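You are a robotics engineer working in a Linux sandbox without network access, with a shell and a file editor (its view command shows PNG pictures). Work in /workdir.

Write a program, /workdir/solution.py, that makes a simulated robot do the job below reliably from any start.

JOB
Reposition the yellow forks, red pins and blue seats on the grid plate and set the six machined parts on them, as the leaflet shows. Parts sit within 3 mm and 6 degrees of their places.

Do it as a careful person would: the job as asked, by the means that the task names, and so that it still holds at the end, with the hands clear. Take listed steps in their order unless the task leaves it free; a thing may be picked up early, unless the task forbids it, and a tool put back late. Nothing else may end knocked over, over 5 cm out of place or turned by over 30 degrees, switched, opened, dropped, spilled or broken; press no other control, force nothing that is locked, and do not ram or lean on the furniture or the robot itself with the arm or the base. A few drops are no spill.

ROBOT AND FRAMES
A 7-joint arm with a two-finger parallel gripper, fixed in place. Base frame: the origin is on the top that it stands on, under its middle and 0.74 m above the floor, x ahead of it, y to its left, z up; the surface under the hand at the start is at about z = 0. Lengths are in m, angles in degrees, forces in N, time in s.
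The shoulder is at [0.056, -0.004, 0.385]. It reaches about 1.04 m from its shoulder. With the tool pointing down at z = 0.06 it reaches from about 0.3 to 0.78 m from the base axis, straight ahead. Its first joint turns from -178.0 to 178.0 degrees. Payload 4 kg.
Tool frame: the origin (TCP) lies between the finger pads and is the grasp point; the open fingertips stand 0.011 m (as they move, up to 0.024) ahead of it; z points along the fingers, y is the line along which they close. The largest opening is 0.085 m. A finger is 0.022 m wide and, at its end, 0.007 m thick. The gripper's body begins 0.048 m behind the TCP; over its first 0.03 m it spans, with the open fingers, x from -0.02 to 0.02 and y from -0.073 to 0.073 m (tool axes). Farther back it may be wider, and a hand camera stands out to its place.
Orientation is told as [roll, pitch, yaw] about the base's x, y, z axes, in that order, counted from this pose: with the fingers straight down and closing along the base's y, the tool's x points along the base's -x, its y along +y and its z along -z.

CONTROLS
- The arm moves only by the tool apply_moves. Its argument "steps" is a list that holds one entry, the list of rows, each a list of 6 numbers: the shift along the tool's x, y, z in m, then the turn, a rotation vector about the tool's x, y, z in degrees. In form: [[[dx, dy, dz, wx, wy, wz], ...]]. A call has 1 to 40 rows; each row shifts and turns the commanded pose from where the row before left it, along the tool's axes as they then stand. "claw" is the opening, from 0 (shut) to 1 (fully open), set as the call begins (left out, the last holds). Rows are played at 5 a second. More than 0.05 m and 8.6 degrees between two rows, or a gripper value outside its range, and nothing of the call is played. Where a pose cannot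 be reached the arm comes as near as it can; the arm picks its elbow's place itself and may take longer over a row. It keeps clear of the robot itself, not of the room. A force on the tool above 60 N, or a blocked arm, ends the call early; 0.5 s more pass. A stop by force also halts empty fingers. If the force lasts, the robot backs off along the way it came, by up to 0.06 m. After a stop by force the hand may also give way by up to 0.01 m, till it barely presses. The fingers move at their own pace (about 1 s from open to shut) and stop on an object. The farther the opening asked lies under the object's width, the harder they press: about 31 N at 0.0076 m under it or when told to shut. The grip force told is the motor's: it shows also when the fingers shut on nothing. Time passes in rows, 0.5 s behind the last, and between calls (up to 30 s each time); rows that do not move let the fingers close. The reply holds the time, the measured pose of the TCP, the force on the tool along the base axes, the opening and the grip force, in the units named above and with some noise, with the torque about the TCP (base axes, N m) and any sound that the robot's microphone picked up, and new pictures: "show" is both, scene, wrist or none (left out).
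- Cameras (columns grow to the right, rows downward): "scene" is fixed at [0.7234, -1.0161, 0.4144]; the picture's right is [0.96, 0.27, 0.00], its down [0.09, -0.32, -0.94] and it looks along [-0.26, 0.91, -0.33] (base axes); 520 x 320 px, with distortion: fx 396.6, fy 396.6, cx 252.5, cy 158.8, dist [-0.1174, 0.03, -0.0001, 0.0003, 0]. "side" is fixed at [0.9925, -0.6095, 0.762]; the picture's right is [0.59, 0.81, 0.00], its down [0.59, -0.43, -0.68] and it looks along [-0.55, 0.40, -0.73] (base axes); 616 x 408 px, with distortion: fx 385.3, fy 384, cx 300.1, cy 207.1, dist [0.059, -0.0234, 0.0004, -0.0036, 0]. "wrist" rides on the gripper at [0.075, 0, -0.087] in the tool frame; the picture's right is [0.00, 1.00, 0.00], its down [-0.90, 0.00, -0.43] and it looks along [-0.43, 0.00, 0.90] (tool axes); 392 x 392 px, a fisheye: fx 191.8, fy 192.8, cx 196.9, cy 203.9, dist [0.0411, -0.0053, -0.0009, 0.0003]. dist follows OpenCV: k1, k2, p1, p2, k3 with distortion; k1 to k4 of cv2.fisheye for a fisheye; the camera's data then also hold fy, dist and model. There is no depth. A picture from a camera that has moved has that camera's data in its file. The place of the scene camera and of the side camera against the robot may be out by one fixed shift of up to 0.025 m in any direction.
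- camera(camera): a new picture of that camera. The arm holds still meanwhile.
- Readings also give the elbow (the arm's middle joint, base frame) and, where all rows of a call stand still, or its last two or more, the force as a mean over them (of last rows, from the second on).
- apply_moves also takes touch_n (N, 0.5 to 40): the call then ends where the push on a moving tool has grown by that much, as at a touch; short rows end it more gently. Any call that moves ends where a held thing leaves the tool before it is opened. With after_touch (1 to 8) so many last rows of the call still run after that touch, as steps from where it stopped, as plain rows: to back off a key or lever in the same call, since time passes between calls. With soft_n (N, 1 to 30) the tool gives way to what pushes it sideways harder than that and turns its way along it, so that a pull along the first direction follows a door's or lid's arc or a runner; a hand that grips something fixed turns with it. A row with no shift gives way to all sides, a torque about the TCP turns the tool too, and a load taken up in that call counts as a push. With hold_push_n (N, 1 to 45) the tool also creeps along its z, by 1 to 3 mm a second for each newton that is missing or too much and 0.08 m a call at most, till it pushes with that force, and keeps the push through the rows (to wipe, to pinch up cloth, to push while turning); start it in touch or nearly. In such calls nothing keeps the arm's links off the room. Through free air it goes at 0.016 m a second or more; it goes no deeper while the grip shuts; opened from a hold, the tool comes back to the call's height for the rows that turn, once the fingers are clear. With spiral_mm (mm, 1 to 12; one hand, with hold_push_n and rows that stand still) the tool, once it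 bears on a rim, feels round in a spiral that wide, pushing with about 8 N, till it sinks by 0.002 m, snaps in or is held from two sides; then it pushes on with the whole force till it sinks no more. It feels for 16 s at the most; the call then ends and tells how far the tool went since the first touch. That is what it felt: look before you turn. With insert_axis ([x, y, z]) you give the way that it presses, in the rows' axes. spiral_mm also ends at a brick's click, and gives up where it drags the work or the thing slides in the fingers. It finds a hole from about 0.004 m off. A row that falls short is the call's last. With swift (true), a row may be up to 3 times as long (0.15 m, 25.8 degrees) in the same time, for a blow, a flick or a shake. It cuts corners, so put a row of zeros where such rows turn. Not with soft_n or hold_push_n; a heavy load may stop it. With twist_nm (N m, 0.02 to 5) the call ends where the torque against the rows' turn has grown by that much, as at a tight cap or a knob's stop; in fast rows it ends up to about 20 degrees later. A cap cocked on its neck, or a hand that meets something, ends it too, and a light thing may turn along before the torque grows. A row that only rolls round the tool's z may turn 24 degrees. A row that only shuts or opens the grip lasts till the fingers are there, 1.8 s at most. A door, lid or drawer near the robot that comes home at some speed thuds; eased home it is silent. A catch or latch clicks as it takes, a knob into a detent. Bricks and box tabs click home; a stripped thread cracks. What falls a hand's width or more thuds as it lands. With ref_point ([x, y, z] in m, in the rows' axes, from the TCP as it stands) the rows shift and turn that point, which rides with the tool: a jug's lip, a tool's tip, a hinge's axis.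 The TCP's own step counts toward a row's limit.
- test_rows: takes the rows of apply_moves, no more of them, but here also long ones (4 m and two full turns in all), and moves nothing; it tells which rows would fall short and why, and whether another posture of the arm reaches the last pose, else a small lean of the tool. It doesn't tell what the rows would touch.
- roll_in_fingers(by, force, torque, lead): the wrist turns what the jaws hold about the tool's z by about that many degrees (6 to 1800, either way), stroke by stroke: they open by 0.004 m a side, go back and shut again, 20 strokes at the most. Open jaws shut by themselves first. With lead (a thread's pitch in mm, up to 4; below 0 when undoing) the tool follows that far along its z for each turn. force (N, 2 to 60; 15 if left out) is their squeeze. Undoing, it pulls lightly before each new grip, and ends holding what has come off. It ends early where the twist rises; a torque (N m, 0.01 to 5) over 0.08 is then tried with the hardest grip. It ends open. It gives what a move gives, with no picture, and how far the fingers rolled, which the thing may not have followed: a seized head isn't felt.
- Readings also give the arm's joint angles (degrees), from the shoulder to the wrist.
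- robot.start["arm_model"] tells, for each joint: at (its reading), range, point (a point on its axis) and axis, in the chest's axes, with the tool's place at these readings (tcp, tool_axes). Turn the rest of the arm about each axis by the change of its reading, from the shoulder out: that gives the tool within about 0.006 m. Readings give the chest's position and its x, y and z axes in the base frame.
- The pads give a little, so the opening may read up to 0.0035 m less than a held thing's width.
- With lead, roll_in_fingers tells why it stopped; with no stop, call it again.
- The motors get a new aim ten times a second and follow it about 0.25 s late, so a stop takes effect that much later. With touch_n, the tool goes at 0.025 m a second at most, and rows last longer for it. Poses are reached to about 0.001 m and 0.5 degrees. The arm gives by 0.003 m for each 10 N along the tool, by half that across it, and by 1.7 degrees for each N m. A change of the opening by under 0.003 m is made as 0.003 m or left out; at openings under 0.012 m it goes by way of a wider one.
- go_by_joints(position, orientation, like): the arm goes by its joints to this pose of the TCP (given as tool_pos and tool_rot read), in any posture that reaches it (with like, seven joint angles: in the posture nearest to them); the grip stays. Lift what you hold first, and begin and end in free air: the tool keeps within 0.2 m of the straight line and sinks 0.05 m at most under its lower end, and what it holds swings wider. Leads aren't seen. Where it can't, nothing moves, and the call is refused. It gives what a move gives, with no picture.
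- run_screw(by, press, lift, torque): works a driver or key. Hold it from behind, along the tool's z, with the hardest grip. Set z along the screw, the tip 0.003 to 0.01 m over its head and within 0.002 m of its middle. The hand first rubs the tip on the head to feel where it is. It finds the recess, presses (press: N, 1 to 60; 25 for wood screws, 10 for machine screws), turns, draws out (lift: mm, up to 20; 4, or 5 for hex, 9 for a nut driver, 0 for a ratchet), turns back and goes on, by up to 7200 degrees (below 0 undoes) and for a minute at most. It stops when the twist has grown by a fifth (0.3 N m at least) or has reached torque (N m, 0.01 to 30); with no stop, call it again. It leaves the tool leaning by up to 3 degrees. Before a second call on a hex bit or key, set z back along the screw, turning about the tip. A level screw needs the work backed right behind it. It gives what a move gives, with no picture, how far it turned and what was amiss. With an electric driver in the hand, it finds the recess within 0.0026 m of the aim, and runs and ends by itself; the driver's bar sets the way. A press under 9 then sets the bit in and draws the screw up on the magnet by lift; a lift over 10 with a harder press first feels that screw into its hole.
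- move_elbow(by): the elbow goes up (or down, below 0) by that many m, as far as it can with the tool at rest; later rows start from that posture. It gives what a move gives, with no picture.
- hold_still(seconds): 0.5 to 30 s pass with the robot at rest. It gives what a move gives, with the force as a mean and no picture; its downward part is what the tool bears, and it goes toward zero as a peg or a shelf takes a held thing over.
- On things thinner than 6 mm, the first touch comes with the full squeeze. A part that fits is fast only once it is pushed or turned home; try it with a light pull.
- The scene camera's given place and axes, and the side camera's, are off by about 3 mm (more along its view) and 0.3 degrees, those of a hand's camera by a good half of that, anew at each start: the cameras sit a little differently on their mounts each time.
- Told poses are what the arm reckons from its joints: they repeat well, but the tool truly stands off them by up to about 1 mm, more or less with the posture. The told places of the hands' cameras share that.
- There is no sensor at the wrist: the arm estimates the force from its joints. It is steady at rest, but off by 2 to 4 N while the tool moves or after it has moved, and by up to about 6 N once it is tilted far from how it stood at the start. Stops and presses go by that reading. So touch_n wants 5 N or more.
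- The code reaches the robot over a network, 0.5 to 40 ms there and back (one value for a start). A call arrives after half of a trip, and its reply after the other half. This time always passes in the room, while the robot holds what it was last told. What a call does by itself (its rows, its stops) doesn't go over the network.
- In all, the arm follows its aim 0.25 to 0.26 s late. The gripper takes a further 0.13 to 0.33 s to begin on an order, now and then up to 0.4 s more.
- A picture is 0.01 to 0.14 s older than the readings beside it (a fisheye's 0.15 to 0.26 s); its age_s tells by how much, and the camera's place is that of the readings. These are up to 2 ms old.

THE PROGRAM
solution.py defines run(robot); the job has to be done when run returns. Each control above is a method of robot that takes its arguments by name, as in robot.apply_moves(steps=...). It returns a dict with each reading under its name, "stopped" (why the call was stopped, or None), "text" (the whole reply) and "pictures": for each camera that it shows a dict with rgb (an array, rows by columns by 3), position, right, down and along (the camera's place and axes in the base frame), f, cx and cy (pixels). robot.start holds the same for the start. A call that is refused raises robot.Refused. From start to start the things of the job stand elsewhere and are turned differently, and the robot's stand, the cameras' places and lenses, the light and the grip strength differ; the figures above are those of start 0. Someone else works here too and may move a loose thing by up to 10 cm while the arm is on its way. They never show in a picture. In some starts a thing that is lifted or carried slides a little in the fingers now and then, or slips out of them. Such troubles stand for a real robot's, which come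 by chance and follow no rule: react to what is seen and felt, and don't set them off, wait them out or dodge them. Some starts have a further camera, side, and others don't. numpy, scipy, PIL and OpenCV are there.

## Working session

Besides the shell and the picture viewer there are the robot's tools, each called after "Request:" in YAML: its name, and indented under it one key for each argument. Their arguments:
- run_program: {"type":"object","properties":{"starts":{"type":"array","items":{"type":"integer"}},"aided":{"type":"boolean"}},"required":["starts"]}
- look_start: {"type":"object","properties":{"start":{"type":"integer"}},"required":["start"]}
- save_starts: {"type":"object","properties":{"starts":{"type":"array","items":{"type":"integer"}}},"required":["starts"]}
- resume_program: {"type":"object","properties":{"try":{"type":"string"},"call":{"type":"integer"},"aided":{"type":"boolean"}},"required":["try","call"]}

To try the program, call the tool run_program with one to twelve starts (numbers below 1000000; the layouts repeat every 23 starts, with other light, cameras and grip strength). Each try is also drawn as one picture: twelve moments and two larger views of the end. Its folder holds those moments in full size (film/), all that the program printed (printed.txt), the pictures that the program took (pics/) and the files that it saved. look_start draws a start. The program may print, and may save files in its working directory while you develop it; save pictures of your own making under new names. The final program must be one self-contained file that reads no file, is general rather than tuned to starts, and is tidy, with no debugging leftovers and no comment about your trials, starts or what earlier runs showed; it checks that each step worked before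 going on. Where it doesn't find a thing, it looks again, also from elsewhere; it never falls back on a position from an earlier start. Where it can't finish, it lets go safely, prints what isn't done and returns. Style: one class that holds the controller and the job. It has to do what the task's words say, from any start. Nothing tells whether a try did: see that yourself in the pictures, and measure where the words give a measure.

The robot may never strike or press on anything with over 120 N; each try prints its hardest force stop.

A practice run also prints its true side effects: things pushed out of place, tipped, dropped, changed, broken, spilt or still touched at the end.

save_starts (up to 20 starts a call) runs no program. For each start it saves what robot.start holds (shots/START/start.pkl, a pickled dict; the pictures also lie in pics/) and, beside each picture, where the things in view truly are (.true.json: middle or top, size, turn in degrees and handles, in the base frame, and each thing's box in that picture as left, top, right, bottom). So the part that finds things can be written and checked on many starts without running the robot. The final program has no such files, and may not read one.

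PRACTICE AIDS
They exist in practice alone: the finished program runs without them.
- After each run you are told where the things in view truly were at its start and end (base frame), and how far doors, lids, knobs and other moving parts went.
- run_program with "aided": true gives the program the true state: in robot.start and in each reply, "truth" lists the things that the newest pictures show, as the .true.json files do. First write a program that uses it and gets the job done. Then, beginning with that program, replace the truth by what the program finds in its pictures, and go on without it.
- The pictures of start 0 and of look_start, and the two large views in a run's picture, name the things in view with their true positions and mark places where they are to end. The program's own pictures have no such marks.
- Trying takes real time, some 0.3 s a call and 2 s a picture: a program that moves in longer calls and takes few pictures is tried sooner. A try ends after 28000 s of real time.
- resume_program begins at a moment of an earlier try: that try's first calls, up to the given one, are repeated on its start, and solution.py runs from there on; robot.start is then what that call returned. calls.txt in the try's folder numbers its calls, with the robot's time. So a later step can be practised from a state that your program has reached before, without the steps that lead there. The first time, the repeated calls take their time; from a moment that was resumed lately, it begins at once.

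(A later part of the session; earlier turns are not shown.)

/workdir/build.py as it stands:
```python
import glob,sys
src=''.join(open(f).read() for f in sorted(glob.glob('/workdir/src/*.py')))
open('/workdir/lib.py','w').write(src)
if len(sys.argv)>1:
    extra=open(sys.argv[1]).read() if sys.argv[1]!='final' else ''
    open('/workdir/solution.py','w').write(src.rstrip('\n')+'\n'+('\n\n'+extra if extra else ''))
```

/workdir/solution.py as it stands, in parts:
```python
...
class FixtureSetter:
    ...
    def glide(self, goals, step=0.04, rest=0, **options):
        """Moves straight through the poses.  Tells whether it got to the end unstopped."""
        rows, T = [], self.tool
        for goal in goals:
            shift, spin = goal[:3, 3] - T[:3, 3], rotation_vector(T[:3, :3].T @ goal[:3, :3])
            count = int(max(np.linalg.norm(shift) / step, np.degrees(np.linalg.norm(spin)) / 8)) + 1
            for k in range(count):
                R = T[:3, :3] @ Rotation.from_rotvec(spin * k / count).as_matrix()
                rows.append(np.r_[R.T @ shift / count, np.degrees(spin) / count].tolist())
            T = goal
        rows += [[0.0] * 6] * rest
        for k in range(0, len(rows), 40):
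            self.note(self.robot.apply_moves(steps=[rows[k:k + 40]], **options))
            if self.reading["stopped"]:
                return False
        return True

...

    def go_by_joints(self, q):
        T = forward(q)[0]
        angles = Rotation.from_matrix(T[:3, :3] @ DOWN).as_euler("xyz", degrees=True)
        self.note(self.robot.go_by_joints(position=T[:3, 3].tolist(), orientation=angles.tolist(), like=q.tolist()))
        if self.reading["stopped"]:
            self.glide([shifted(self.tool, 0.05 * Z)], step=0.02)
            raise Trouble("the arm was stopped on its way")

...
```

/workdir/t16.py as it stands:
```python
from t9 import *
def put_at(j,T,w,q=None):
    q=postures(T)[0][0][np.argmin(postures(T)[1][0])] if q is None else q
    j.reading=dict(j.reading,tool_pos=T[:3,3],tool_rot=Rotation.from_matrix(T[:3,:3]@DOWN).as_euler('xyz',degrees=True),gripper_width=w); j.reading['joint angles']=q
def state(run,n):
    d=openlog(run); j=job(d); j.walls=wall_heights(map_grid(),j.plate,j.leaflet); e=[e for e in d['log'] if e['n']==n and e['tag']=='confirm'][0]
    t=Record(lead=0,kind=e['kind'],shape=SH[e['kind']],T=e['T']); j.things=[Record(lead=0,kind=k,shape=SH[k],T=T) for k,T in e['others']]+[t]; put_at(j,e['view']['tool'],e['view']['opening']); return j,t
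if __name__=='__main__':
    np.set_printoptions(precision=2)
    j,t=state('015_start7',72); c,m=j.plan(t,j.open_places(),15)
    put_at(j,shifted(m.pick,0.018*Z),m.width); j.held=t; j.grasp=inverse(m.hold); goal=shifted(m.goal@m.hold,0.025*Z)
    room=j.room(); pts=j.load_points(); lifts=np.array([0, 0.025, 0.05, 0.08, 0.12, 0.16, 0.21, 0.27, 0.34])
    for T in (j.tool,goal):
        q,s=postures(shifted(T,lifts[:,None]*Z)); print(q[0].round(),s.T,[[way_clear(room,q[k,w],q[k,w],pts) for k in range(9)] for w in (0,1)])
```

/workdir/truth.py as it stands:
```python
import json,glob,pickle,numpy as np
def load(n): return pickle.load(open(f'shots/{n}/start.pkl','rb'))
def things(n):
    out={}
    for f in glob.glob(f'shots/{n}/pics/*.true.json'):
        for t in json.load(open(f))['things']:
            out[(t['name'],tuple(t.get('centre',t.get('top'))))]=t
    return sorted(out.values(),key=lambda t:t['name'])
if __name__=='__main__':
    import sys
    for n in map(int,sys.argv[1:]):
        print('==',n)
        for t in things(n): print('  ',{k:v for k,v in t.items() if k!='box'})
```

View /workdir/runs/029_start1023/film.png

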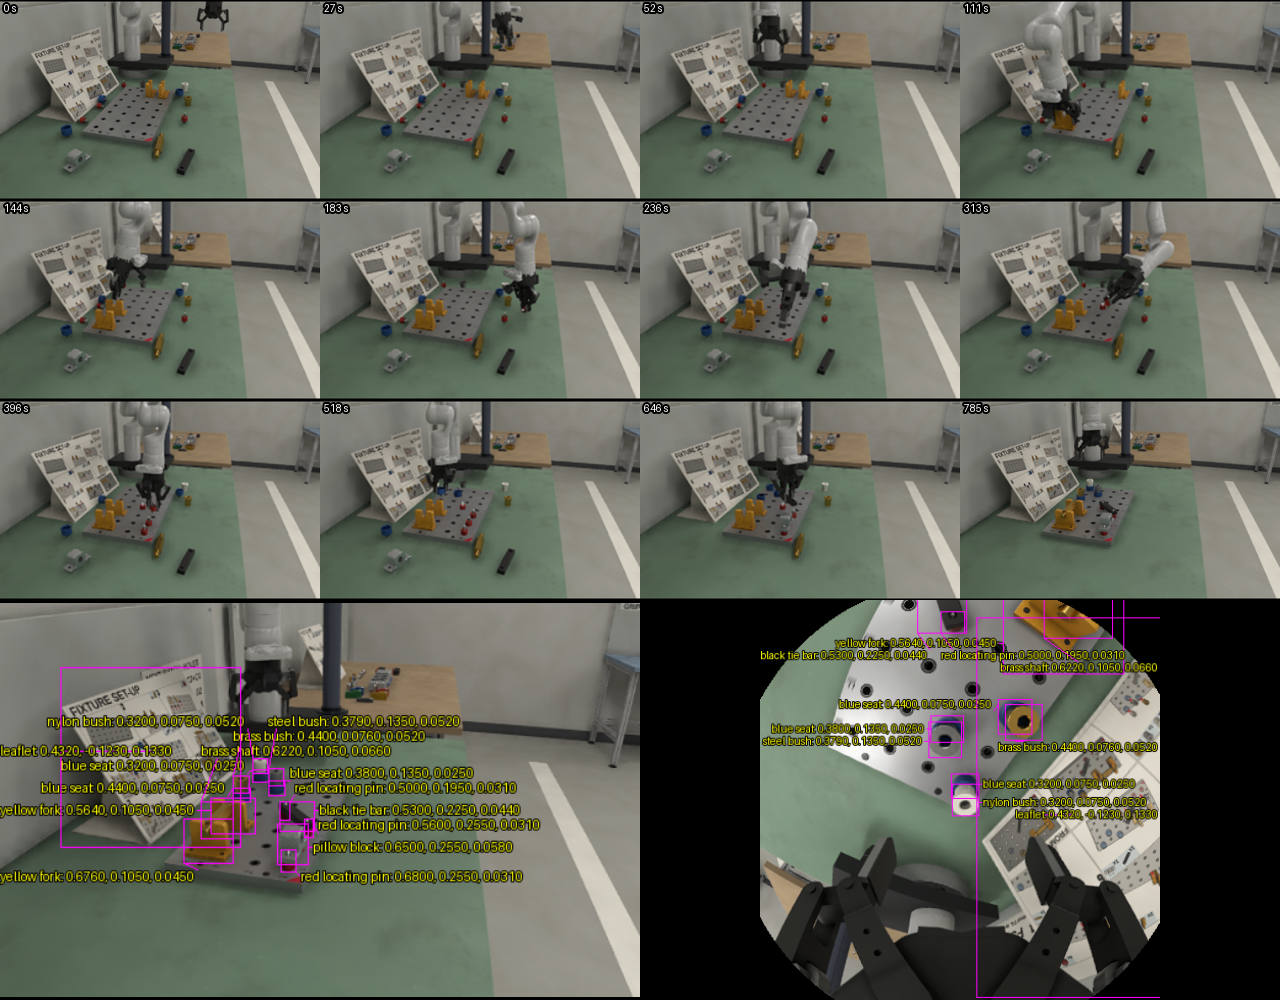

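Request:
run_program:
  starts: [1024,1025,1026,1027,1028,1029,1030,1031,1032,1033,1034]

```text
start 1024: the program ran to its end; ended at 735 s after 379 calls; force stops 0; side effects: none; picture: runs/030_start1024/film.png
truly, at the start (base frame, m): yellow fork middle [0.19, 0.399, 0.018], turned 74.0 degrees; yellow fork middle [0.25, 0.241, 0.045], turned 180.0 degrees; red locating pin middle [0.332, 0.057, 0.024], turned 77.0 degrees; red locating pin middle [0.449, 0.046, 0.012], turned 5.0 degrees; red locating pin middle [0.472, 0.403, 0.012], turned 6.0 degrees; red locating pin middle [0.168, 0.317, 0.024], turned -26.0 degrees; blue seat middle [0.383, 0.367, 0.018], turned 126.0 degrees; blue seat middle [0.778, 0.379, 0.018], turned 88.0 degrees; blue seat middle [0.266, 0.047, 0.019], turned 3.0 degrees; brass shaft middle [0.66, 0.411, 0.012], turned 38.0 degrees; pillow block middle [0.522, 0.472, 0.022], turned -111.0 degrees; black tie bar middle [0.692, 0.163, 0.008], turned 141.0 degrees; brass bush middle [0.258, 0.509, 0.02], turned 74.0 degrees; steel bush middle [0.314, 0.373, 0.02], turned 140.0 degrees; nylon bush middle [0.124, 0.423, 0.02], turned -112.0 degrees
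truly, at the end (base frame, m): yellow fork middle [0.464, 0.155, 0.045], turned -90.0 degrees; yellow fork middle [0.576, 0.155, 0.045], turned 90.0 degrees; red locating pin middle [0.52, 0.305, 0.031], turned -162.0 degrees; red locating pin middle [0.4, 0.245, 0.031], turned 49.0 degrees; red locating pin middle [0.581, 0.305, 0.031], turned -79.0 degrees; red locating pin middle [0.46, 0.305, 0.031], turned 123.0 degrees; blue seat middle [0.22, 0.125, 0.025], turned -85.0 degrees; blue seat middle [0.34, 0.125, 0.025], turned -179.0 degrees; blue seat middle [0.28, 0.185, 0.025], turned -110.0 degrees; brass shaft middle [0.519, 0.154, 0.066], turned 0.0 degrees; pillow block middle [0.551, 0.306, 0.058], turned 180.0 degrees; black tie bar middle [0.429, 0.276, 0.044], turned 45.0 degrees; brass bush middle [0.34, 0.125, 0.052], turned -134.0 degrees; steel bush middle [0.28, 0.185, 0.052], turned -90.0 degrees; nylon bush middle [0.22, 0.126, 0.052], turned 127.0 degrees; leaflet middle [0.366, -0.076, 0.133], turned 178.0 degrees
All is in place.

start 1025: the program ran to its end; ended at 785 s after 402 calls; force stops 0; side effects: none; picture: runs/030_start1025/film.png
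truly, at the start (base frame, m): yellow fork middle [0.458, 0.32, 0.041], turned 138.0 degrees; yellow fork middle [0.315, 0.317, 0.041], turned 148.0 degrees; red locating pin middle [0.693, 0.221, 0.024], turned 169.0 degrees; red locating pin middle [0.651, 0.012, 0.024], turned 11.0 degrees; red locating pin middle [0.145, 0.4, 0.024], turned 164.0 degrees; red locating pin middle [0.688, 0.273, 0.024], turned -161.0 degrees; blue seat middle [0.705, 0.099, 0.018], turned -20.0 degrees; blue seat middle [0.57, 0.195, 0.025], turned 180.0 degrees; blue seat middle [0.278, -0.001, 0.019], turned -180.0 degrees; brass shaft middle [0.78, 0.108, 0.012], turned 112.0 degrees; pillow block middle [0.766, 0.251, 0.022], turned -108.0 degrees; black tie bar middle [0.672, 0.403, 0.008], turned -111.0 degrees; brass bush middle [0.097, 0.319, 0.02], turned 86.0 degrees; steel bush middle [0.332, 0.397, 0.02], turned 86.0 degrees; nylon bush middle [0.393, -0.004, 0.02], turned -55.0 degrees
truly, at the end (base frame, m): yellow fork middle [0.514, 0.105, 0.045], turned -90.0 degrees; yellow fork middle [0.626, 0.105, 0.045], turned 90.0 degrees; red locating pin middle [0.45, 0.195, 0.031], turned -23.0 degrees; red locating pin middle [0.571, 0.255, 0.031], turned -53.0 degrees; red locating pin middle [0.63, 0.255, 0.031], turned 93.0 degrees; red locating pin middle [0.51, 0.255, 0.031], turned -161.0 degrees; blue seat middle [0.27, 0.075, 0.025], turned 84.0 degrees; blue seat middle [0.39, 0.075, 0.025], turned -93.0 degrees; blue seat middle [0.33, 0.135, 0.025], turned -8.0 degrees; brass shaft middle [0.571, 0.105, 0.066], turned 180.0 degrees; pillow block middle [0.601, 0.255, 0.058], turned -180.0 degrees; black tie bar middle [0.48, 0.226, 0.044], turned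 45.0 degrees; brass bush middle [0.39, 0.076, 0.052], turned 40.0 degrees; steel bush middle [0.33, 0.136, 0.052], turned 85.0 degrees; nylon bush middle [0.27, 0.075, 0.052], turned -117.0 degrees; leaflet middle [0.423, -0.151, 0.133], turned 180.0 degrees
Trying again: the fork slipped.
Trying again: the fork slipped.
Trying again: the pillow block slipped.
Trying again: the shaft slipped.
All is in place.

start 1026: the program ran to its end; ended at 590 s after 310 calls; force stops 0; side effects: none; picture: runs/030_start1026/film.png
truly, at the start (base frame, m): yellow fork middle [0.3, 0.301, 0.045], turned -180.0 degrees; yellow fork middle [0.3, 0.241, 0.045], turned -180.0 degrees; red locating pin middle [0.644, 0.045, 0.024], turned 18.0 degrees; red locating pin middle [0.45, 0.185, 0.031], turned 180.0 degrees; red locating pin middle [0.465, 0.39, 0.024], turned -93.0 degrees; red locating pin middle [0.091, 0.347, 0.024], turned 95.0 degrees; blue seat middle [0.584, 0.374, 0.019], turned 4.0 degrees; blue seat middle [0.728, 0.122, 0.018], turned -93.0 degrees; blue seat middle [0.406, 0.396, 0.018], turned -11.0 degrees; brass shaft middle [0.712, 0.286, 0.012], turned 100.0 degrees; pillow block middle [0.905, 0.307, 0.022], turned 157.0 degrees; black tie bar middle [0.886, 0.102, 0.008], turned -161.0 degrees; brass bush middle [0.208, 0.286, 0.02], turned 47.0 degrees; steel bush middle [0.143, 0.208, 0.02], turned 141.0 degrees; nylon bush middle [0.321, 0.428, 0.02], turned -99.0 degrees; leaflet middle [0.358, -0.098, 0.133], turned 176.0 degrees
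truly, at the end (base frame, m): yellow fork middle [0.514, 0.155, 0.045], turned -90.0 degrees; yellow fork middle [0.626, 0.155, 0.045], turned 90.0 degrees; red locating pin middle [0.51, 0.305, 0.031], turned 93.0 degrees; red locating pin middle [0.63, 0.305, 0.031], turned -88.0 degrees; red locating pin middle [0.45, 0.245, 0.031], turned -63.0 degrees; red locating pin middle [0.57, 0.305, 0.031], turned -163.0 degrees; blue seat middle [0.39, 0.125, 0.025], turned 158.0 degrees; blue seat middle [0.27, 0.125, 0.025], turned -138.0 degrees; blue seat middle [0.33, 0.186, 0.025], turned -101.0 degrees; brass shaft middle [0.571, 0.155, 0.066], turned 0.0 degrees; pillow block middle [0.6, 0.304, 0.058], turned 180.0 degrees; black tie bar middle [0.481, 0.275, 0.044], turned 45.0 degrees; brass bush middle [0.391, 0.125, 0.052], turned 90.0 degrees; steel bush middle [0.329, 0.186, 0.052], turned -85.0 degrees; nylon bush middle [0.271, 0.125, 0.052], turned -176.0 degrees; leaflet middle [0.358, -0.098, 0.133], turned 176.0 degrees
All is in place.

start 1027: the program ran to its end; ended at 813 s after 414 calls; force stops 0; side effects: none; picture: runs/030_start1027/film.png
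truly, at the start (base frame, m): yellow fork middle [0.2, 0.251, 0.045], turned 180.0 degrees; yellow fork middle [0.291, 0.411, 0.018], turned 34.0 degrees; red locating pin middle [0.177, 0.309, 0.024], turned 56.0 degrees; red locating pin middle [0.593, 0.267, 0.024], turned -45.0 degrees; red locating pin middle [0.23, 0.135, 0.031], turned -9.0 degrees; red locating pin middle [0.449, 0.306, 0.024], turned -3.0 degrees; blue seat middle [0.641, 0.168, 0.018], turned -1.0 degrees; blue seat middle [0.415, 0.004, 0.019], turned 177.0 degrees; blue seat middle [0.492, 0.017, 0.018], turned -109.0 degrees; brass shaft middle [0.737, 0.259, 0.012], turned -14.0 degrees; pillow block middle [0.649, -0.038, 0.022], turned -70.0 degrees; black tie bar middle [0.655, 0.103, 0.008], turned -169.0 degrees; brass bush middle [0.11, 0.398, 0.02], turned 145.0 degrees; steel bush middle [-0.063, 0.338, 0.02], turned -90.0 degrees; nylon bush middle [-0.005, 0.267, 0.02], turned 90.0 degrees; leaflet middle [0.345, -0.127, 0.133], turned -179.0 degrees
truly, at the end (base frame, m): yellow fork middle [0.414, 0.105, 0.045], turned -90.0 degrees; yellow fork middle [0.526, 0.105, 0.045], turned 90.0 degrees; red locating pin middle [0.47, 0.255, 0.031], turned 146.0 degrees; red locating pin middle [0.35, 0.195, 0.031], turned -15.0 degrees; red locating pin middle [0.53, 0.255, 0.031], turned 64.0 degrees; red locating pin middle [0.41, 0.255, 0.031], turned -66.0 degrees; blue seat middle [0.17, 0.075, 0.025], turned 49.0 degrees; blue seat middle [0.291, 0.075, 0.025], turned 167.0 degrees; blue seat middle [0.23, 0.135, 0.025], turned -111.0 degrees; brass shaft middle [0.47, 0.106, 0.066], turned 180.0 degrees; pillow block middle [0.501, 0.255, 0.058], turned 0.0 degrees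; black tie bar middle [0.38, 0.226, 0.044], turned -135.0 degrees; brass bush middle [0.291, 0.076, 0.052], turned -172.0 degrees; steel bush middle [0.231, 0.136, 0.052], turned -90.0 degrees; nylon bush middle [0.171, 0.075, 0.052], turned 12.0 degrees; leaflet middle [0.345, -0.127, 0.133], turned -179.0 degrees
Trying again: the seat slipped.
Trying again: the tie bar slipped.
Trying again: the shaft slipped.
All is in place.

start 1028: the program ran to its end; ended at 642 s after 317 calls; force stops 0; side effects: none; picture: runs/030_start1028/film.png
truly, at the start (base frame, m): yellow fork middle [0.35, 0.201, 0.045], turned 180.0 degrees; yellow fork middle [0.35, 0.141, 0.045], turned 180.0 degrees; red locating pin middle [0.36, -0.023, 0.024], turned 123.0 degrees; red locating pin middle [0.5, 0.085, 0.031], turned 180.0 degrees; red locating pin middle [0.337, 0.265, 0.024], turned -61.0 degrees; red locating pin middle [0.299, -0.073, 0.012], turned -173.0 degrees; blue seat middle [0.741, 0.071, 0.018], turned 22.0 degrees; blue seat middle [0.588, 0.279, 0.019], turned 180.0 degrees; blue seat middle [0.499, 0.296, 0.018], turned 15.0 degrees; brass shaft middle [0.823, 0.051, 0.012], turned 95.0 degrees; pillow block middle [0.722, 0.357, 0.022], turned 29.0 degrees; black tie bar middle [0.779, 0.172, 0.008], turned -42.0 degrees; brass bush middle [0.421, 0.364, 0.02], turned 42.0 degrees; steel bush middle [0.231, 0.19, 0.02], turned -102.0 degrees; nylon bush middle [0.42, 0.275, 0.02], turned -66.0 degrees; leaflet middle [0.547, -0.177, 0.133], turned -177.0 degrees
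truly, at the end (base frame, m): yellow fork middle [0.564, 0.055, 0.045], turned -90.0 degrees; yellow fork middle [0.676, 0.055, 0.045], turned 89.0 degrees; red locating pin middle [0.62, 0.205, 0.031], turned -164.0 degrees; red locating pin middle [0.5, 0.145, 0.031], turned 15.0 degrees; red locating pin middle [0.56, 0.205, 0.031], turned 15.0 degrees; red locating pin middle [0.68, 0.205, 0.031], turned -36.0 degrees; blue seat middle [0.38, 0.085, 0.025], turned -81.0 degrees; blue seat middle [0.44, 0.025, 0.025], turned -11.0 degrees; blue seat middle [0.32, 0.025, 0.025], turned -45.0 degrees; brass shaft middle [0.62, 0.055, 0.066], turned 180.0 degrees; pillow block middle [0.651, 0.205, 0.058], turned 0.0 degrees; black tie bar middle [0.53, 0.176, 0.044], turned -135.0 degrees; brass bush middle [0.44, 0.025, 0.052], turned 88.0 degrees; steel bush middle [0.38, 0.086, 0.052], turned -87.0 degrees; nylon bush middle [0.321, 0.025, 0.052], turned -144.0 degrees; leaflet middle [0.547, -0.177, 0.133], turned -177.0 degrees
All is in place.

start 1029: the program ran to its end; ended at 693 s after 358 calls; force stops 0; side effects: none; picture: runs/030_start1029/film.png
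truly, at the start (base frame, m): yellow fork middle [0.661, 0.143, 0.029], turned 0.0 degrees; yellow fork middle [0.578, 0.116, 0.018], turned -77.0 degrees; red locating pin middle [0.537, 0.472, 0.012], turned 0.0 degrees; red locating pin middle [0.446, 0.07, 0.024], turned -55.0 degrees; red locating pin middle [0.429, 0.137, 0.024], turned 126.0 degrees; red locating pin middle [0.243, 0.292, 0.012], turned 100.0 degrees; blue seat middle [0.335, 0.445, 0.019], turned 174.0 degrees; blue seat middle [0.221, 0.472, 0.018], turned -50.0 degrees; blue seat middle [0.672, 0.436, 0.018], turned -160.0 degrees; brass shaft middle [0.068, 0.281, 0.012], turned -48.0 degrees; pillow block middle [0.323, 0.007, 0.022], turned -6.0 degrees; black tie bar middle [0.196, 0.275, 0.008], turned -113.0 degrees; brass bush middle [0.786, 0.195, 0.02], turned 29.0 degrees; steel bush middle [0.83, 0.31, 0.02], turned -6.0 degrees; nylon bush middle [0.793, 0.027, 0.02], turned -114.0 degrees; leaflet middle [0.59, 0.589, 0.133], turned -5.0 degrees
truly, at the end (base frame, m): yellow fork middle [0.436, 0.345, 0.045], turned 90.0 degrees; yellow fork middle [0.324, 0.345, 0.045], turned -90.0 degrees; red locating pin middle [0.38, 0.195, 0.031], turned -78.0 degrees; red locating pin middle [0.44, 0.196, 0.031], turned -37.0 degrees; red locating pin middle [0.5, 0.256, 0.031], turned -144.0 degrees; red locating pin middle [0.32, 0.196, 0.031], turned 169.0 degrees; blue seat middle [0.68, 0.376, 0.025], turned 141.0 degrees; blue seat middle [0.62, 0.315, 0.025], turned -51.0 degrees; blue seat middle [0.56, 0.376, 0.025], turned -46.0 degrees; brass shaft middle [0.379, 0.345, 0.066], turned -180.0 degrees; pillow block middle [0.351, 0.196, 0.058], turned 0.0 degrees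; black tie bar middle [0.471, 0.226, 0.044], turned -135.0 degrees; brass bush middle [0.561, 0.376, 0.052], turned 26.0 degrees; steel bush middle [0.62, 0.316, 0.052], turned -36.0 degrees; nylon bush middle [0.681, 0.376, 0.052], turned -98.0 degrees; leaflet middle [0.59, 0.589, 0.133], turned -5.0 degrees
All is in place.

start 1030: the program ran to its end; ended at 702 s after 360 calls; force stops 0; side effects: none; picture: runs/030_start1030/film.png
truly, at the start (base frame, m): yellow fork middle [0.577, -0.43, 0.018], turned -40.0 degrees; yellow fork middle [0.365, -0.19, 0.027], turned -28.0 degrees; red locating pin middle [0.384, 0.013, 0.024], turned 166.0 degrees; red locating pin middle [0.69, -0.055, 0.012], turned 136.0 degrees; red locating pin middle [0.567, 0.031, 0.024], turned 174.0 degrees; red locating pin middle [0.493, -0.285, 0.024], turned 170.0 degrees; blue seat middle [0.321, 0.151, 0.018], turned 76.0 degrees; blue seat middle [0.484, 0.135, 0.019], turned -146.0 degrees; blue seat middle [0.259, -0.152, 0.018], turned 134.0 degrees; brass shaft middle [0.346, 0.068, 0.012], turned 43.0 degrees; pillow block middle [0.185, -0.071, 0.022], turned -89.0 degrees; black tie bar middle [0.259, 0.011, 0.008], turned -31.0 degrees; brass bush middle [0.646, -0.543, 0.02], turned -87.0 degrees; steel bush middle [0.84, -0.341, 0.02], turned -55.0 degrees; nylon bush middle [0.398, -0.348, 0.02], turned 115.0 degrees; leaflet middle [0.718, 0.087, 0.133], turned -44.0 degrees
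truly, at the end (base frame, m): yellow fork middle [0.473, 0.014, 0.045], turned -134.0 degrees; yellow fork middle [0.552, -0.064, 0.045], turned 45.0 degrees; red locating pin middle [0.45, -0.173, 0.031], turned 150.0 degrees; red locating pin middle [0.534, -0.173, 0.031], turned 49.0 degrees; red locating pin middle [0.406, -0.131, 0.031], turned -65.0 degrees; red locating pin middle [0.365, -0.089, 0.031], turned 111.0 degrees; blue seat middle [0.747, -0.216, 0.025], turned -63.0 degrees; blue seat middle [0.661, -0.216, 0.025], turned -140.0 degrees; blue seat middle [0.661, -0.131, 0.025], turned 59.0 degrees; brass shaft middle [0.513, -0.025, 0.066], turned -45.0 degrees; pillow block middle [0.385, -0.11, 0.058], turned -45.0 degrees; black tie bar middle [0.493, -0.173, 0.044], turned 0.0 degrees; brass bush middle [0.661, -0.13, 0.052], turned -118.0 degrees; steel bush middle [0.661, -0.216, 0.052], turned -137.0 degrees; nylon bush middle [0.747, -0.216, 0.052], turned 41.0 degrees; leaflet middle [0.718, 0.087, 0.133], turned -44.0 degrees
Trying again: the steel bush slipped.
All is in place.

start 1031: the program ran to its end; ended at 587 s after 300 calls; force stops 0; side effects: none; picture: runs/030_start1031/film.png
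truly, at the start (base frame, m): yellow fork middle [0.606, 0.032, 0.018], turned -143.0 degrees; yellow fork middle [0.7, 0.209, 0.045], turned 0.0 degrees; red locating pin middle [0.294, 0.058, 0.024], turned 33.0 degrees; red locating pin middle [0.313, 0.14, 0.024], turned -72.0 degrees; red locating pin middle [0.625, -0.06, 0.012], turned 168.0 degrees; red locating pin middle [0.884, 0.213, 0.024], turned 17.0 degrees; blue seat middle [0.42, 0.083, 0.018], turned 60.0 degrees; blue seat middle [0.37, 0.401, 0.019], turned 178.0 degrees; blue seat middle [0.291, 0.255, 0.019], turned 91.0 degrees; brass shaft middle [0.093, 0.331, 0.012], turned 91.0 degrees; pillow block middle [0.406, 0.013, 0.022], turned 16.0 degrees; black tie bar middle [0.218, 0.294, 0.008], turned 120.0 degrees; brass bush middle [0.784, 0.202, 0.02], turned 135.0 degrees; steel bush middle [0.744, -0.04, 0.02], turned 135.0 degrees; nylon bush middle [0.753, 0.096, 0.02], turned -167.0 degrees; leaflet middle [0.664, 0.476, 0.133], turned 2.0 degrees
truly, at the end (base frame, m): yellow fork middle [0.374, 0.295, 0.045], turned -90.0 degrees; yellow fork middle [0.486, 0.295, 0.045], turned 90.0 degrees; red locating pin middle [0.37, 0.145, 0.031], turned 51.0 degrees; red locating pin middle [0.43, 0.145, 0.031], turned -76.0 degrees; red locating pin middle [0.55, 0.205, 0.031], turned -24.0 degrees; red locating pin middle [0.49, 0.145, 0.031], turned -13.0 degrees; blue seat middle [0.61, 0.325, 0.025], turned 168.0 degrees; blue seat middle [0.67, 0.265, 0.025], turned 128.0 degrees; blue seat middle [0.73, 0.325, 0.025], turned -2.0 degrees; brass shaft middle [0.43, 0.296, 0.066], turned 0.0 degrees; pillow block middle [0.401, 0.146, 0.058], turned 0.0 degrees; black tie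 bar middle [0.521, 0.175, 0.044], turned 45.0 degrees; brass bush middle [0.61, 0.325, 0.052], turned 137.0 degrees; steel bush middle [0.671, 0.266, 0.052], turned 135.0 degrees; nylon bush middle [0.731, 0.326, 0.052], turned -163.0 degrees; leaflet middle [0.664, 0.476, 0.133], turned 2.0 degrees
All is in place.

start 1032: the program ran to its end; ended at 706 s after 346 calls; force stops 0; side effects: none; picture: runs/030_start1032/film.png
truly, at the start (base frame, m): yellow fork middle [0.448, 0.479, 0.018], turned -37.0 degrees; yellow fork middle [0.074, 0.362, 0.018], turned 13.0 degrees; red locating pin middle [0.602, 0.057, 0.024], turned -172.0 degrees; red locating pin middle [0.604, 0.414, 0.024], turned -174.0 degrees; red locating pin middle [0.528, 0.04, 0.012], turned -4.0 degrees; red locating pin middle [0.224, 0.365, 0.024], turned -99.0 degrees; blue seat middle [0.745, 0.259, 0.018], turned 74.0 degrees; blue seat middle [0.282, 0.363, 0.018], turned -176.0 degrees; blue seat middle [0.602, 0.386, 0.019], turned -177.0 degrees; brass shaft middle [0.698, 0.117, 0.012], turned -118.0 degrees; pillow block middle [0.853, 0.173, 0.022], turned -17.0 degrees; black tie bar middle [0.779, 0.339, 0.008], turned 12.0 degrees; brass bush middle [0.507, 0.391, 0.02], turned -5.0 degrees; steel bush middle [0.164, 0.088, 0.02], turned 144.0 degrees; nylon bush middle [0.304, 0.046, 0.02], turned 148.0 degrees
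truly, at the end (base frame, m): yellow fork middle [0.514, 0.155, 0.045], turned -90.0 degrees; yellow fork middle [0.626, 0.155, 0.045], turned 90.0 degrees; red locating pin middle [0.63, 0.305, 0.031], turned 146.0 degrees; red locating pin middle [0.57, 0.305, 0.031], turned 101.0 degrees; red locating pin middle [0.45, 0.245, 0.031], turned 42.0 degrees; red locating pin middle [0.511, 0.305, 0.031], turned 81.0 degrees; blue seat middle [0.27, 0.125, 0.025], turned -106.0 degrees; blue seat middle [0.33, 0.185, 0.025], turned 170.0 degrees; blue seat middle [0.39, 0.125, 0.025], turned 41.0 degrees; brass shaft middle [0.572, 0.154, 0.066], turned -180.0 degrees; pillow block middle [0.6, 0.306, 0.058], turned 0.0 degrees; black tie bar middle [0.481, 0.275, 0.044], turned 45.0 degrees; brass bush middle [0.39, 0.125, 0.052], turned 39.0 degrees; steel bush middle [0.329, 0.186, 0.052], turned -95.0 degrees; nylon bush middle [0.27, 0.126, 0.052], turned -135.0 degrees; leaflet middle [0.58, -0.087, 0.133], turned 177.0 degrees
All is in place.

start 1033: the program ran to its end; ended at 768 s after 394 calls; force stops 0; side effects: none; picture: runs/030_start1033/film.png
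truly, at the start (base frame, m): yellow fork middle [0.399, 0.363, 0.011], turned 174.0 degrees; yellow fork middle [0.35, 0.191, 0.045], turned 180.0 degrees; red locating pin middle [0.732, 0.072, 0.024], turned -100.0 degrees; red locating pin middle [0.261, 0.25, 0.024], turned -155.0 degrees; red locating pin middle [0.633, 0.332, 0.024], turned -128.0 degrees; red locating pin middle [0.695, -0.019, 0.012], turned 10.0 degrees; blue seat middle [0.76, 0.168, 0.019], turned -84.0 degrees; blue seat middle [0.953, 0.261, 0.018], turned 89.0 degrees; blue seat middle [0.55, 0.327, 0.019], turned 0.0 degrees; brass shaft middle [0.903, 0.012, 0.012], turned 54.0 degrees; pillow block middle [0.859, 0.313, 0.022], turned 111.0 degrees; black tie bar middle [0.772, -0.033, 0.008], turned 11.0 degrees; brass bush middle [0.266, 0.126, 0.02], turned -106.0 degrees; steel bush middle [0.547, 0.015, 0.02], turned 59.0 degrees; nylon bush middle [0.322, 0.398, 0.02], turned 69.0 degrees
truly, at the end (base frame, m): yellow fork middle [0.676, 0.104, 0.045], turned 90.0 degrees; yellow fork middle [0.564, 0.104, 0.045], turned -90.0 degrees; red locating pin middle [0.56, 0.255, 0.031], turned -100.0 degrees; red locating pin middle [0.68, 0.255, 0.031], turned 11.0 degrees; red locating pin middle [0.62, 0.255, 0.031], turned -26.0 degrees; red locating pin middle [0.5, 0.195, 0.031], turned 65.0 degrees; blue seat middle [0.381, 0.135, 0.025], turned 100.0 degrees; blue seat middle [0.44, 0.075, 0.025], turned 0.0 degrees; blue seat middle [0.32, 0.075, 0.025], turned -124.0 degrees; brass shaft middle [0.62, 0.104, 0.066], turned 180.0 degrees; pillow block middle [0.65, 0.254, 0.058], turned 179.0 degrees; black tie bar middle [0.531, 0.226, 0.044], turned 45.0 degrees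; brass bush middle [0.439, 0.074, 0.052], turned 15.0 degrees; steel bush middle [0.381, 0.135, 0.052], turned -180.0 degrees; nylon bush middle [0.32, 0.074, 0.052], turned 78.0 degrees; leaflet middle [0.467, -0.148, 0.133], turned 175.0 degrees
Trying again: the shaft slipped.
All is in place.

start 1034: the program ran to its end; ended at 772 s after 389 calls; force stops 0; side effects: none; picture: runs/030_start1034/film.png
truly, at the start (base frame, m): yellow fork middle [0.25, 0.301, 0.045], turned 180.0 degrees; yellow fork middle [0.454, 0.422, 0.018], turned -14.0 degrees; red locating pin middle [0.268, 0.421, 0.024], turned -93.0 degrees; red locating pin middle [0.416, 0.459, 0.024], turned -22.0 degrees; red locating pin middle [0.266, 0.463, 0.024], turned -91.0 degrees; red locating pin middle [0.328, 0.396, 0.012], turned 2.0 degrees; blue seat middle [0.363, 0.052, 0.019], turned -180.0 degrees; blue seat middle [0.519, 0.044, 0.019], turned -177.0 degrees; blue seat middle [0.625, 0.071, 0.018], turned 58.0 degrees; brass shaft middle [0.703, 0.384, 0.012], turned -164.0 degrees; pillow block middle [0.653, 0.27, 0.022], turned 87.0 degrees; black tie bar middle [0.781, 0.25, 0.008], turned 56.0 degrees; brass bush middle [0.197, 0.438, 0.02], turned 171.0 degrees; steel bush middle [-0.003, 0.275, 0.02], turned 113.0 degrees; nylon bush middle [0.135, 0.204, 0.02], turned 162.0 degrees
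truly, at the end (base frame, m): yellow fork middle [0.464, 0.155, 0.045], turned -90.0 degrees; yellow fork middle [0.576, 0.155, 0.045], turned 90.0 degrees; red locating pin middle [0.46, 0.305, 0.031], turned -137.0 degrees; red locating pin middle [0.58, 0.305, 0.031], turned -9.0 degrees; red locating pin middle [0.4, 0.245, 0.031], turned -61.0 degrees; red locating pin middle [0.52, 0.305, 0.031], turned 162.0 degrees; blue seat middle [0.34, 0.125, 0.025], turned 171.0 degrees; blue seat middle [0.28, 0.185, 0.025], turned 6.0 degrees; blue seat middle [0.221, 0.125, 0.025], turned 12.0 degrees; brass shaft middle [0.521, 0.154, 0.066], turned -180.0 degrees; pillow block middle [0.551, 0.306, 0.058], turned 0.0 degrees; black tie bar middle [0.43, 0.276, 0.044], turned -135.0 degrees; brass bush middle [0.34, 0.125, 0.052], turned -39.0 degrees; steel bush middle [0.28, 0.186, 0.052], turned 98.0 degrees; nylon bush middle [0.22, 0.125, 0.052], turned 133.0 degrees; leaflet middle [0.448, -0.087, 0.133], turned -179.0 degrees
All is in place.
```

```bash
cd /workdir && cat t51.py; echo ------; cat t52.py; echo -----; ls runs/029_start1023/pics | tail -8; cat runs/029_start1023/pics/$(ls runs/029_start1023/pics | grep json | tail -1)
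```

```text
from t16 import *
import sys
np.set_printoptions(precision=1,suppress=True)
for g in sorted(sum((glob.glob('runs/%s*/log.pkl'%r) for r in sys.argv[1:]),[])):
    d=pickle.load(open(g,'rb')); last={}
    for e in d['log']:
        for t in e.get('truth') or []:
            if 'centre' in t: last[t['name']]=t
    s=last['brass shaft']; p=carry(inverse(d['plate']),s['centre'])*1e3-[-120,60,45.8]
    gr=[t['tilt'] for e in d['log'] if e['tag']=='grasp' and e['kind']=='shaft' for t in e['truth'] if t['name']=='brass shaft']
    pk=[l for l in open(g.replace('log.pkl','dbg.txt')) if 'PICK shaft' in l]
    print(g[5:17],'tilt',s['tilt'],'in hand',gr[-1:],p,pk[-1].split(']')[2][:30] if pk else '', {k:last[k]['tilt'] for k in ('pillow block','black tie bar','brass bush','steel bush','nylon bush')}.values())
print(s)
------
from t16 import *
import sys
for g in sorted(sum((glob.glob('runs/%s*/log.pkl'%r) for r in sys.argv[1:]),[])):
    d=pickle.load(open(g,'rb')); es=[e for e in d['log'] if e['tag']=='confirm' and e['kind']=='shaft' and e['T'][2,3]>0.06]
    if not es: continue
    e=es[-1]; j=job(d); t=make_thing('shaft',SH['shaft'],e['T']); j.things=[make_thing(k,SH[k],T) for k,T in e['others']]+[t]
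    v=vw(d,e); f=j.refit(t,[v],anew=not j.is_placed(t)); tr=[x['tilt'] for x in e['truth'] if x['name']=='brass shaft'][0]
    print('%d:%.1f%s/%.2f'%(min(tr%60,-tr%60),angle_between(up_in("shaft", 0, 0), f.T[2, :3]).min(),'R'*int(j.has_rolled(f)),f.quality),end='  ')
-----
417_wrist.json
417_wrist.png
423_wrist.json
423_wrist.png
425_wrist.json
425_wrist.png
427_wrist.json
427_wrist.png
{"position": [0.4391, 0.1501, 0.2497], "right": [0.5006, -0.8656, -0.0049], "down": [-0.7033, -0.4101, 0.5807], "along": [-0.5047, -0.2873, -0.8141], "f": 191.8, "cx": 196.9, "cy": 203.9, "fy": 192.8, "dist": [0.0411, -0.0053, -0.0009, 0.0003], "model": "fisheye", "age_s": 0.21}
```

```bash
cd /workdir; cp solution.py cache/solution_030.py; cat t16.py | head -30; cat t9.py | head -30; cat lg.py; awk '{print}' runs/029_start1015/calls.txt | head -120 | tr '\n' ';' | sed 's/apply_moves/m/g; s/go_by_joints/J/g; s/ s / /g'
```

```text
from t9 import *
def put_at(j,T,w,q=None):
    q=postures(T)[0][0][np.argmin(postures(T)[1][0])] if q is None else q
    j.reading=dict(j.reading,tool_pos=T[:3,3],tool_rot=Rotation.from_matrix(T[:3,:3]@DOWN).as_euler('xyz',degrees=True),gripper_width=w); j.reading['joint angles']=q
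def state(run,n):
    d=openlog(run); j=job(d); j.walls=wall_heights(map_grid(),j.plate,j.leaflet); e=[e for e in d['log'] if e['n']==n and e['tag']=='confirm'][0]
    t=Record(lead=0,kind=e['kind'],shape=SH[e['kind']],T=e['T']); j.things=[Record(lead=0,kind=k,shape=SH[k],T=T) for k,T in e['others']]+[t]; put_at(j,e['view']['tool'],e['view']['opening']); return j,t
if __name__=='__main__':
    np.set_printoptions(precision=2)
    j,t=state('015_start7',72); c,m=j.plan(t,j.open_places(),15)
    put_at(j,shifted(m.pick,0.018*Z),m.width); j.held=t; j.grasp=inverse(m.hold); goal=shifted(m.goal@m.hold,0.025*Z)
    room=j.room(); pts=j.load_points(); lifts=np.array([0, 0.025, 0.05, 0.08, 0.12, 0.16, 0.21, 0.27, 0.34])
    for T in (j.tool,goal):
        q,s=postures(shifted(T,lifts[:,None]*Z)); print(q[0].round(),s.T,[[way_clear(room,q[k,w],q[k,w],pts) for k in range(9)] for w in (0,1)])
# review/refit on logged pictures: qualities of the things believed present
from lg import *
from fake import Fake
import lib,sys; lib.make_shapes=lambda:SH
def job(d):
    j=FixtureSetter(Fake(0)); j.set_plate(d['plate']); j.leaflet=d['leaflet']; return j
if __name__=='__main__':
  for run in sys.argv[1:]:
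    d=openlog(run); j=job(d); Q={}
    held={e['n'] for e in d['log'] if e['tag']=='grasp'}
    for e in d['log']:
        if e['tag']=='pic' and e['things'] and e['n'] not in held:
            v=vw(d,e); j.things=[Record(lead=0,kind=k,shape=SH[k],T=T) for k,T in e['things']]
            for t in j.things:
                if j.clear_views(t,[v]):
                    q=j.refit(t,[v],4).quality; Q.setdefault((t.kind,j.is_placed(t)),[]).append((round(q,2),e['n']))
    for k in sorted(Q): print(k,len(Q[k]),sorted(Q[k])[:4])
from sv import *
def openlog(run):
    d=pickle.load(open(glob.glob(f'runs/{run}*/log.pkl')[0],'rb')); return d
def vw(d,e):
    v=Record(**e['view']); classify(v,d['white']); weigh(v,d['plate'],d['leaflet']); return v
def show(run,ns,N=300,c=4,fit=True):
    d=openlog(run); ims=[]
    for e in d['log']:
        if e['n'] in ns and e['tag']!='pic':
            v=vw(d,e); T=e['T']; q=0
            if fit and e['tag']=='confirm':
                f=fitted(e['kind'],SH[e['kind']],T,[v],6,[(SH[k],t) for k,t in e['others'] if np.linalg.norm((t-T)[:3,3])<0.12]); T,q=f.T,f.quality
            if fit and e['tag']=='grasp': T,q=fit_pose(SH[e['kind']],T,[v],(4,0.5,4,1.2,6,1.2),v.tool[:3,:3],6)
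            ims.append(overlay(SH[e['kind']],T,v,N,txt='%d %s %.2f'%(e['n'],e['tag'],q)))
    sheet(ims,c)
if __name__=='__main__':
    import sys; show(sys.argv[1],list(map(int,sys.argv[2:])),400,3)
1 12.9 m;2 15.3 J;3 16.8 m;4 16.9 camera;5 18.1 m;6 20.6 J;7 22.1 m;8 22.1 camera;9 23.2 m;10 27.7 J;11 29.2 m;12 29.2 camera;13 30.4 m;14 32.6 J;15 34.1 m;16 34.1 camera;17 35.4 m;18 44.7 J;19 46.2 m;20 46.2 camera;21 49.4 m;22 49.4 camera;23 50.4 m;24 55.4 J;25 56.9 m;26 56.9 camera;27 71.1 m;28 81.2 J;29 82.7 m;30 82.7 camera;31 85.7 m;32 86.8 m;33 88.6 m;34 89.5 m;35 92.6 m;36 94.5 m;37 95.2 m;38 96.3 m;39 98.2 m;40 98.2 camera;41 101.1 m;42 104.7 J;43 108.4 J;44 110.1 m;45 110.1 camera;46 112.6 m;47 115.4 J;48 117.0 m;49 117.0 camera;50 120.7 m;51 128.4 J;52 129.9 m;53 129.9 camera;54 133.1 m;55 134.2 m;56 136.0 m;57 137.1 m;58 138.8 m;59 143.5 J;60 147.1 J;61 148.8 m;62 148.8 camera;63 152.4 m;64 154.3 m;65 155.1 m;66 157.0 m;67 158.9 m;68 158.9 camera;69 162.7 m;70 166.7 J;71 170.7 J;72 172.2 m;73 172.2 camera;74 174.6 m;75 175.8 m;76 177.6 m;77 178.5 m;78 180.0 m;79 183.1 J;80 184.8 m;81 184.8 camera;82 188.3 m;83 188.3 camera;84 190.4 m;85 192.0 m;86 198.2 m;87 200.4 m;88 200.4 camera;89 202.8 m;90 204.4 m;91 210.3 m;92 212.4 m;93 212.5 camera;94 218.8 m;95 218.8 camera;96 221.5 m;97 223.1 m;98 230.6 m;99 232.8 m;100 232.8 camera;101 235.2 m;102 236.7 m;103 240.5 m;104 242.6 m;105 242.6 camera;106 244.3 m;107 245.8 m;108 252.6 m;109 254.1 hold_still;110 255.0 m;111 256.6 m;112 258.7 J;113 260.4 m;114 263.2 m;115 263.9 m;116 265.1 m;117 267.0 m;118 267.0 camera;119 270.0 m;120 275.2 J;
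```

```bash
cd /workdir && ls runs/029_start1015/pics | grep png | head -40 | tr '\n' ' '; cat ov.py; cat sv.py | head -30
```

```text
000_scene.png 000_side.png 000_wrist.png 005_wrist.png 010_wrist.png 016_wrist.png 020_wrist.png 026_wrist.png 028_wrist.png 034_wrist.png 040_wrist.png 053_wrist.png 059_wrist.png 064_wrist.png 070_wrist.png 081_wrist.png 088_wrist.png 095_wrist.png 104_wrist.png 106_wrist.png 112_wrist.png 118_wrist.png 120_wrist.png 126_wrist.png 132_wrist.png 147_wrist.png 151_wrist.png 161_wrist.png 163_wrist.png 170_wrist.png 174_wrist.png 179_wrist.png 192_wrist.png 196_wrist.png 206_wrist.png 212_wrist.png 218_wrist.png 230_wrist.png 236_wrist.png 241_wrist.png from lib import *
import pickle
np.set_printoptions(precision=4,suppress=True,linewidth=170)
def overlay(shape,T,view,N=300,half=None,txt='',match=True):
    c=carry(T,shape.middle); ext=np.ptp(shape.edges[:,0],axis=0).max()
    u=project(view,c); h=(half or ext*0.68)/np.linalg.norm(c-view.T[:3,3])*view.f[0]*1.1; k=N/2/h
    im=cv2.warpAffine(view.rgb[...,::-1].copy(),np.array([[k,0,N/2-k*u[0]],[0,k,N/2-k*u[1]]]),(N,N),flags=cv2.INTER_CUBIC)
    im=(255*(im/255.)**0.7).astype(np.uint8)
    m=match_edges(shape,T,view,1.5)
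    for p,w,mn,o in zip(m.pixels,m.weight,m.main,m.off):
        q=((p-u)*k+N/2)*16; col=(255,0,255) if mn else (255,255,0)
        if mn and (w<0.5 or abs(o)>0.8): col=(0,0,255)
        cv2.circle(im,tuple(q.astype(int)),16,col,-1,cv2.LINE_AA,4)
    cv2.putText(im,txt,(3,14),0,0.45,(255,255,255),1); return im
def sheet(ims,c=6,name='v/a.png'):
    ims=list(ims)
    while len(ims)%c: ims.append(ims[0]*0)
    cv2.imwrite(name,np.vstack([np.hstack(ims[i:i+c]) for i in range(0,len(ims),c)]))
NAME={'yellow fork':'fork','red locating pin':'pin','blue seat':'seat','brass shaft':'shaft','black tie bar':'tie bar'}
from ov import *
import glob,os
from truth import things as truth_things
def raw(n):
    pl,vs=pickle.load(open(glob.glob(f'runs/0[01][019]_start{n}/survey.pkl')[0],'rb'))
    return pl,[Record(**v) for v in vs]
def loadsv(n):
    f=f'cache/sv{n}.pkl'
    if not os.path.exists(f):
        pl,vs=raw(n)
        p=next((T for T in map(find_plate,vs) if T is not None),None)
        pl2,mount=calibrate(vs,pl if p is None else p)
        os.makedirs('cache',exist_ok=True); pickle.dump((pl2,mount,p is None),open(f,'wb'))
    pl,mount,miss=pickle.load(open(f,'rb')); _,vs=raw(n)
    for v in vs: v.T=v.told@mount
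    return pl,vs,mount
SH=make_shapes()
def prep(n):
    pl,vs,mount=loadsv(n); w=white_balance(vs,pl)
    for v in vs: classify(v,w)
    lf=find_leaflet(vs,pl)
    for v in vs: weigh(v,pl,lf)
    return pl,vs,lf
def tr(n): return [dict(t,kind=NAME.get(t['name'],t['name'])) for t in truth_things(n) if NAME.get(t['name'],t['name']) in COUNTS]
```

```bash
cd /workdir && rm -f v/a.png && python3 - <<'EOF'
import cv2,numpy as np
ims=[]
for n in (95,104,106,112,118,120,126,132):
    im=cv2.imread(f'runs/029_start1015/pics/{n:03d}_wrist.png')[90:330,76:316]
    im=cv2.resize((255*(im/255.)**0.8).astype(np.uint8),(330,330),interpolation=cv2.INTER_CUBIC); cv2.putText(im,str(n),(3,14),0,0.5,(255,255,255),1); ims.append(im)
cv2.imwrite('v/a.png',np.vstack([np.hstack(ims[:4]),np.hstack(ims[4:])]))
EOF
```

```text
(no output)
```

View /workdir/v/a.png

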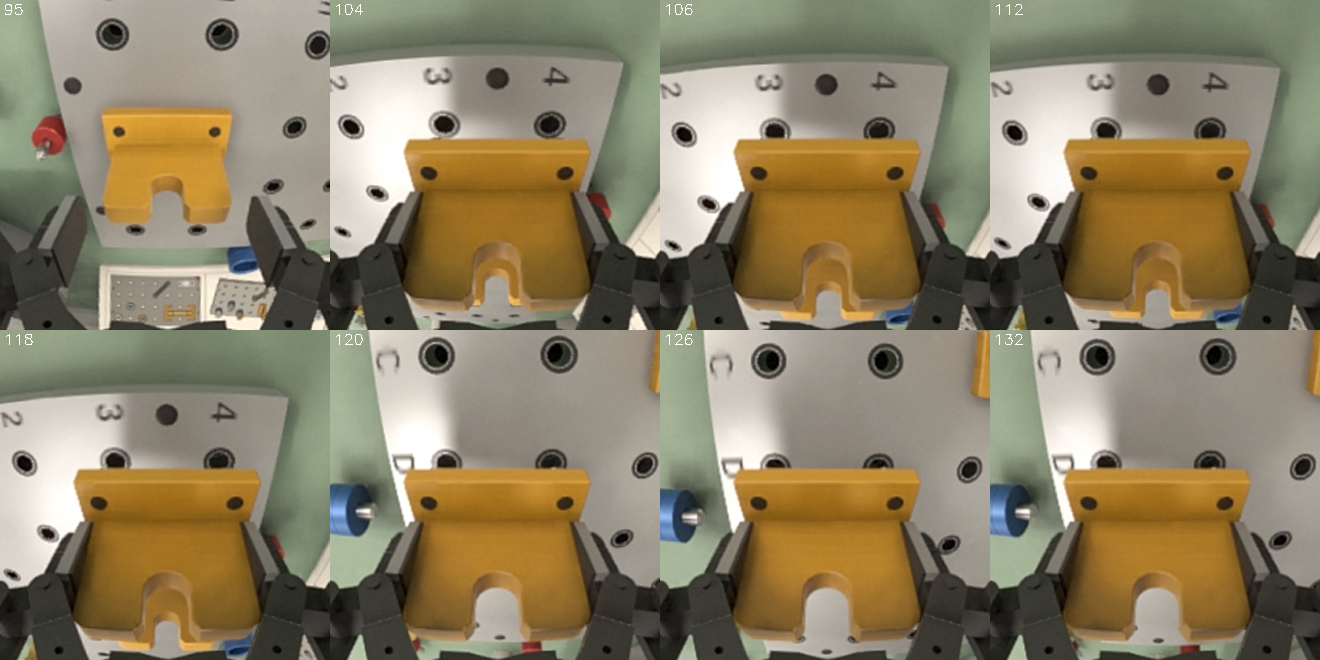

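```bash
cd /workdir && python3 build.py x_dbg.py && cat dl.sh odd.sh
```

```text
# dl.sh run from to : log lines between two call numbers
awk -F'[][ ]' -v a=${2:-0} -v b=${3:-9999} '$1==""{n=$2} n>=a && n<=b' runs/$1*/dbg.txt | grep -v REFUSED | cut -c1-150
# unusual lines of runs
for r in "$@"; do for d in runs/$r*; do echo "== $d"; grep -E 'STOP|POSTURE|DRAG|SHORT|SOUND|\*\*\*|forget|RECOVER [a-z]|push False|END' $d/dbg.txt | cut -c1-130 | head -${N:-14}; done; done
```

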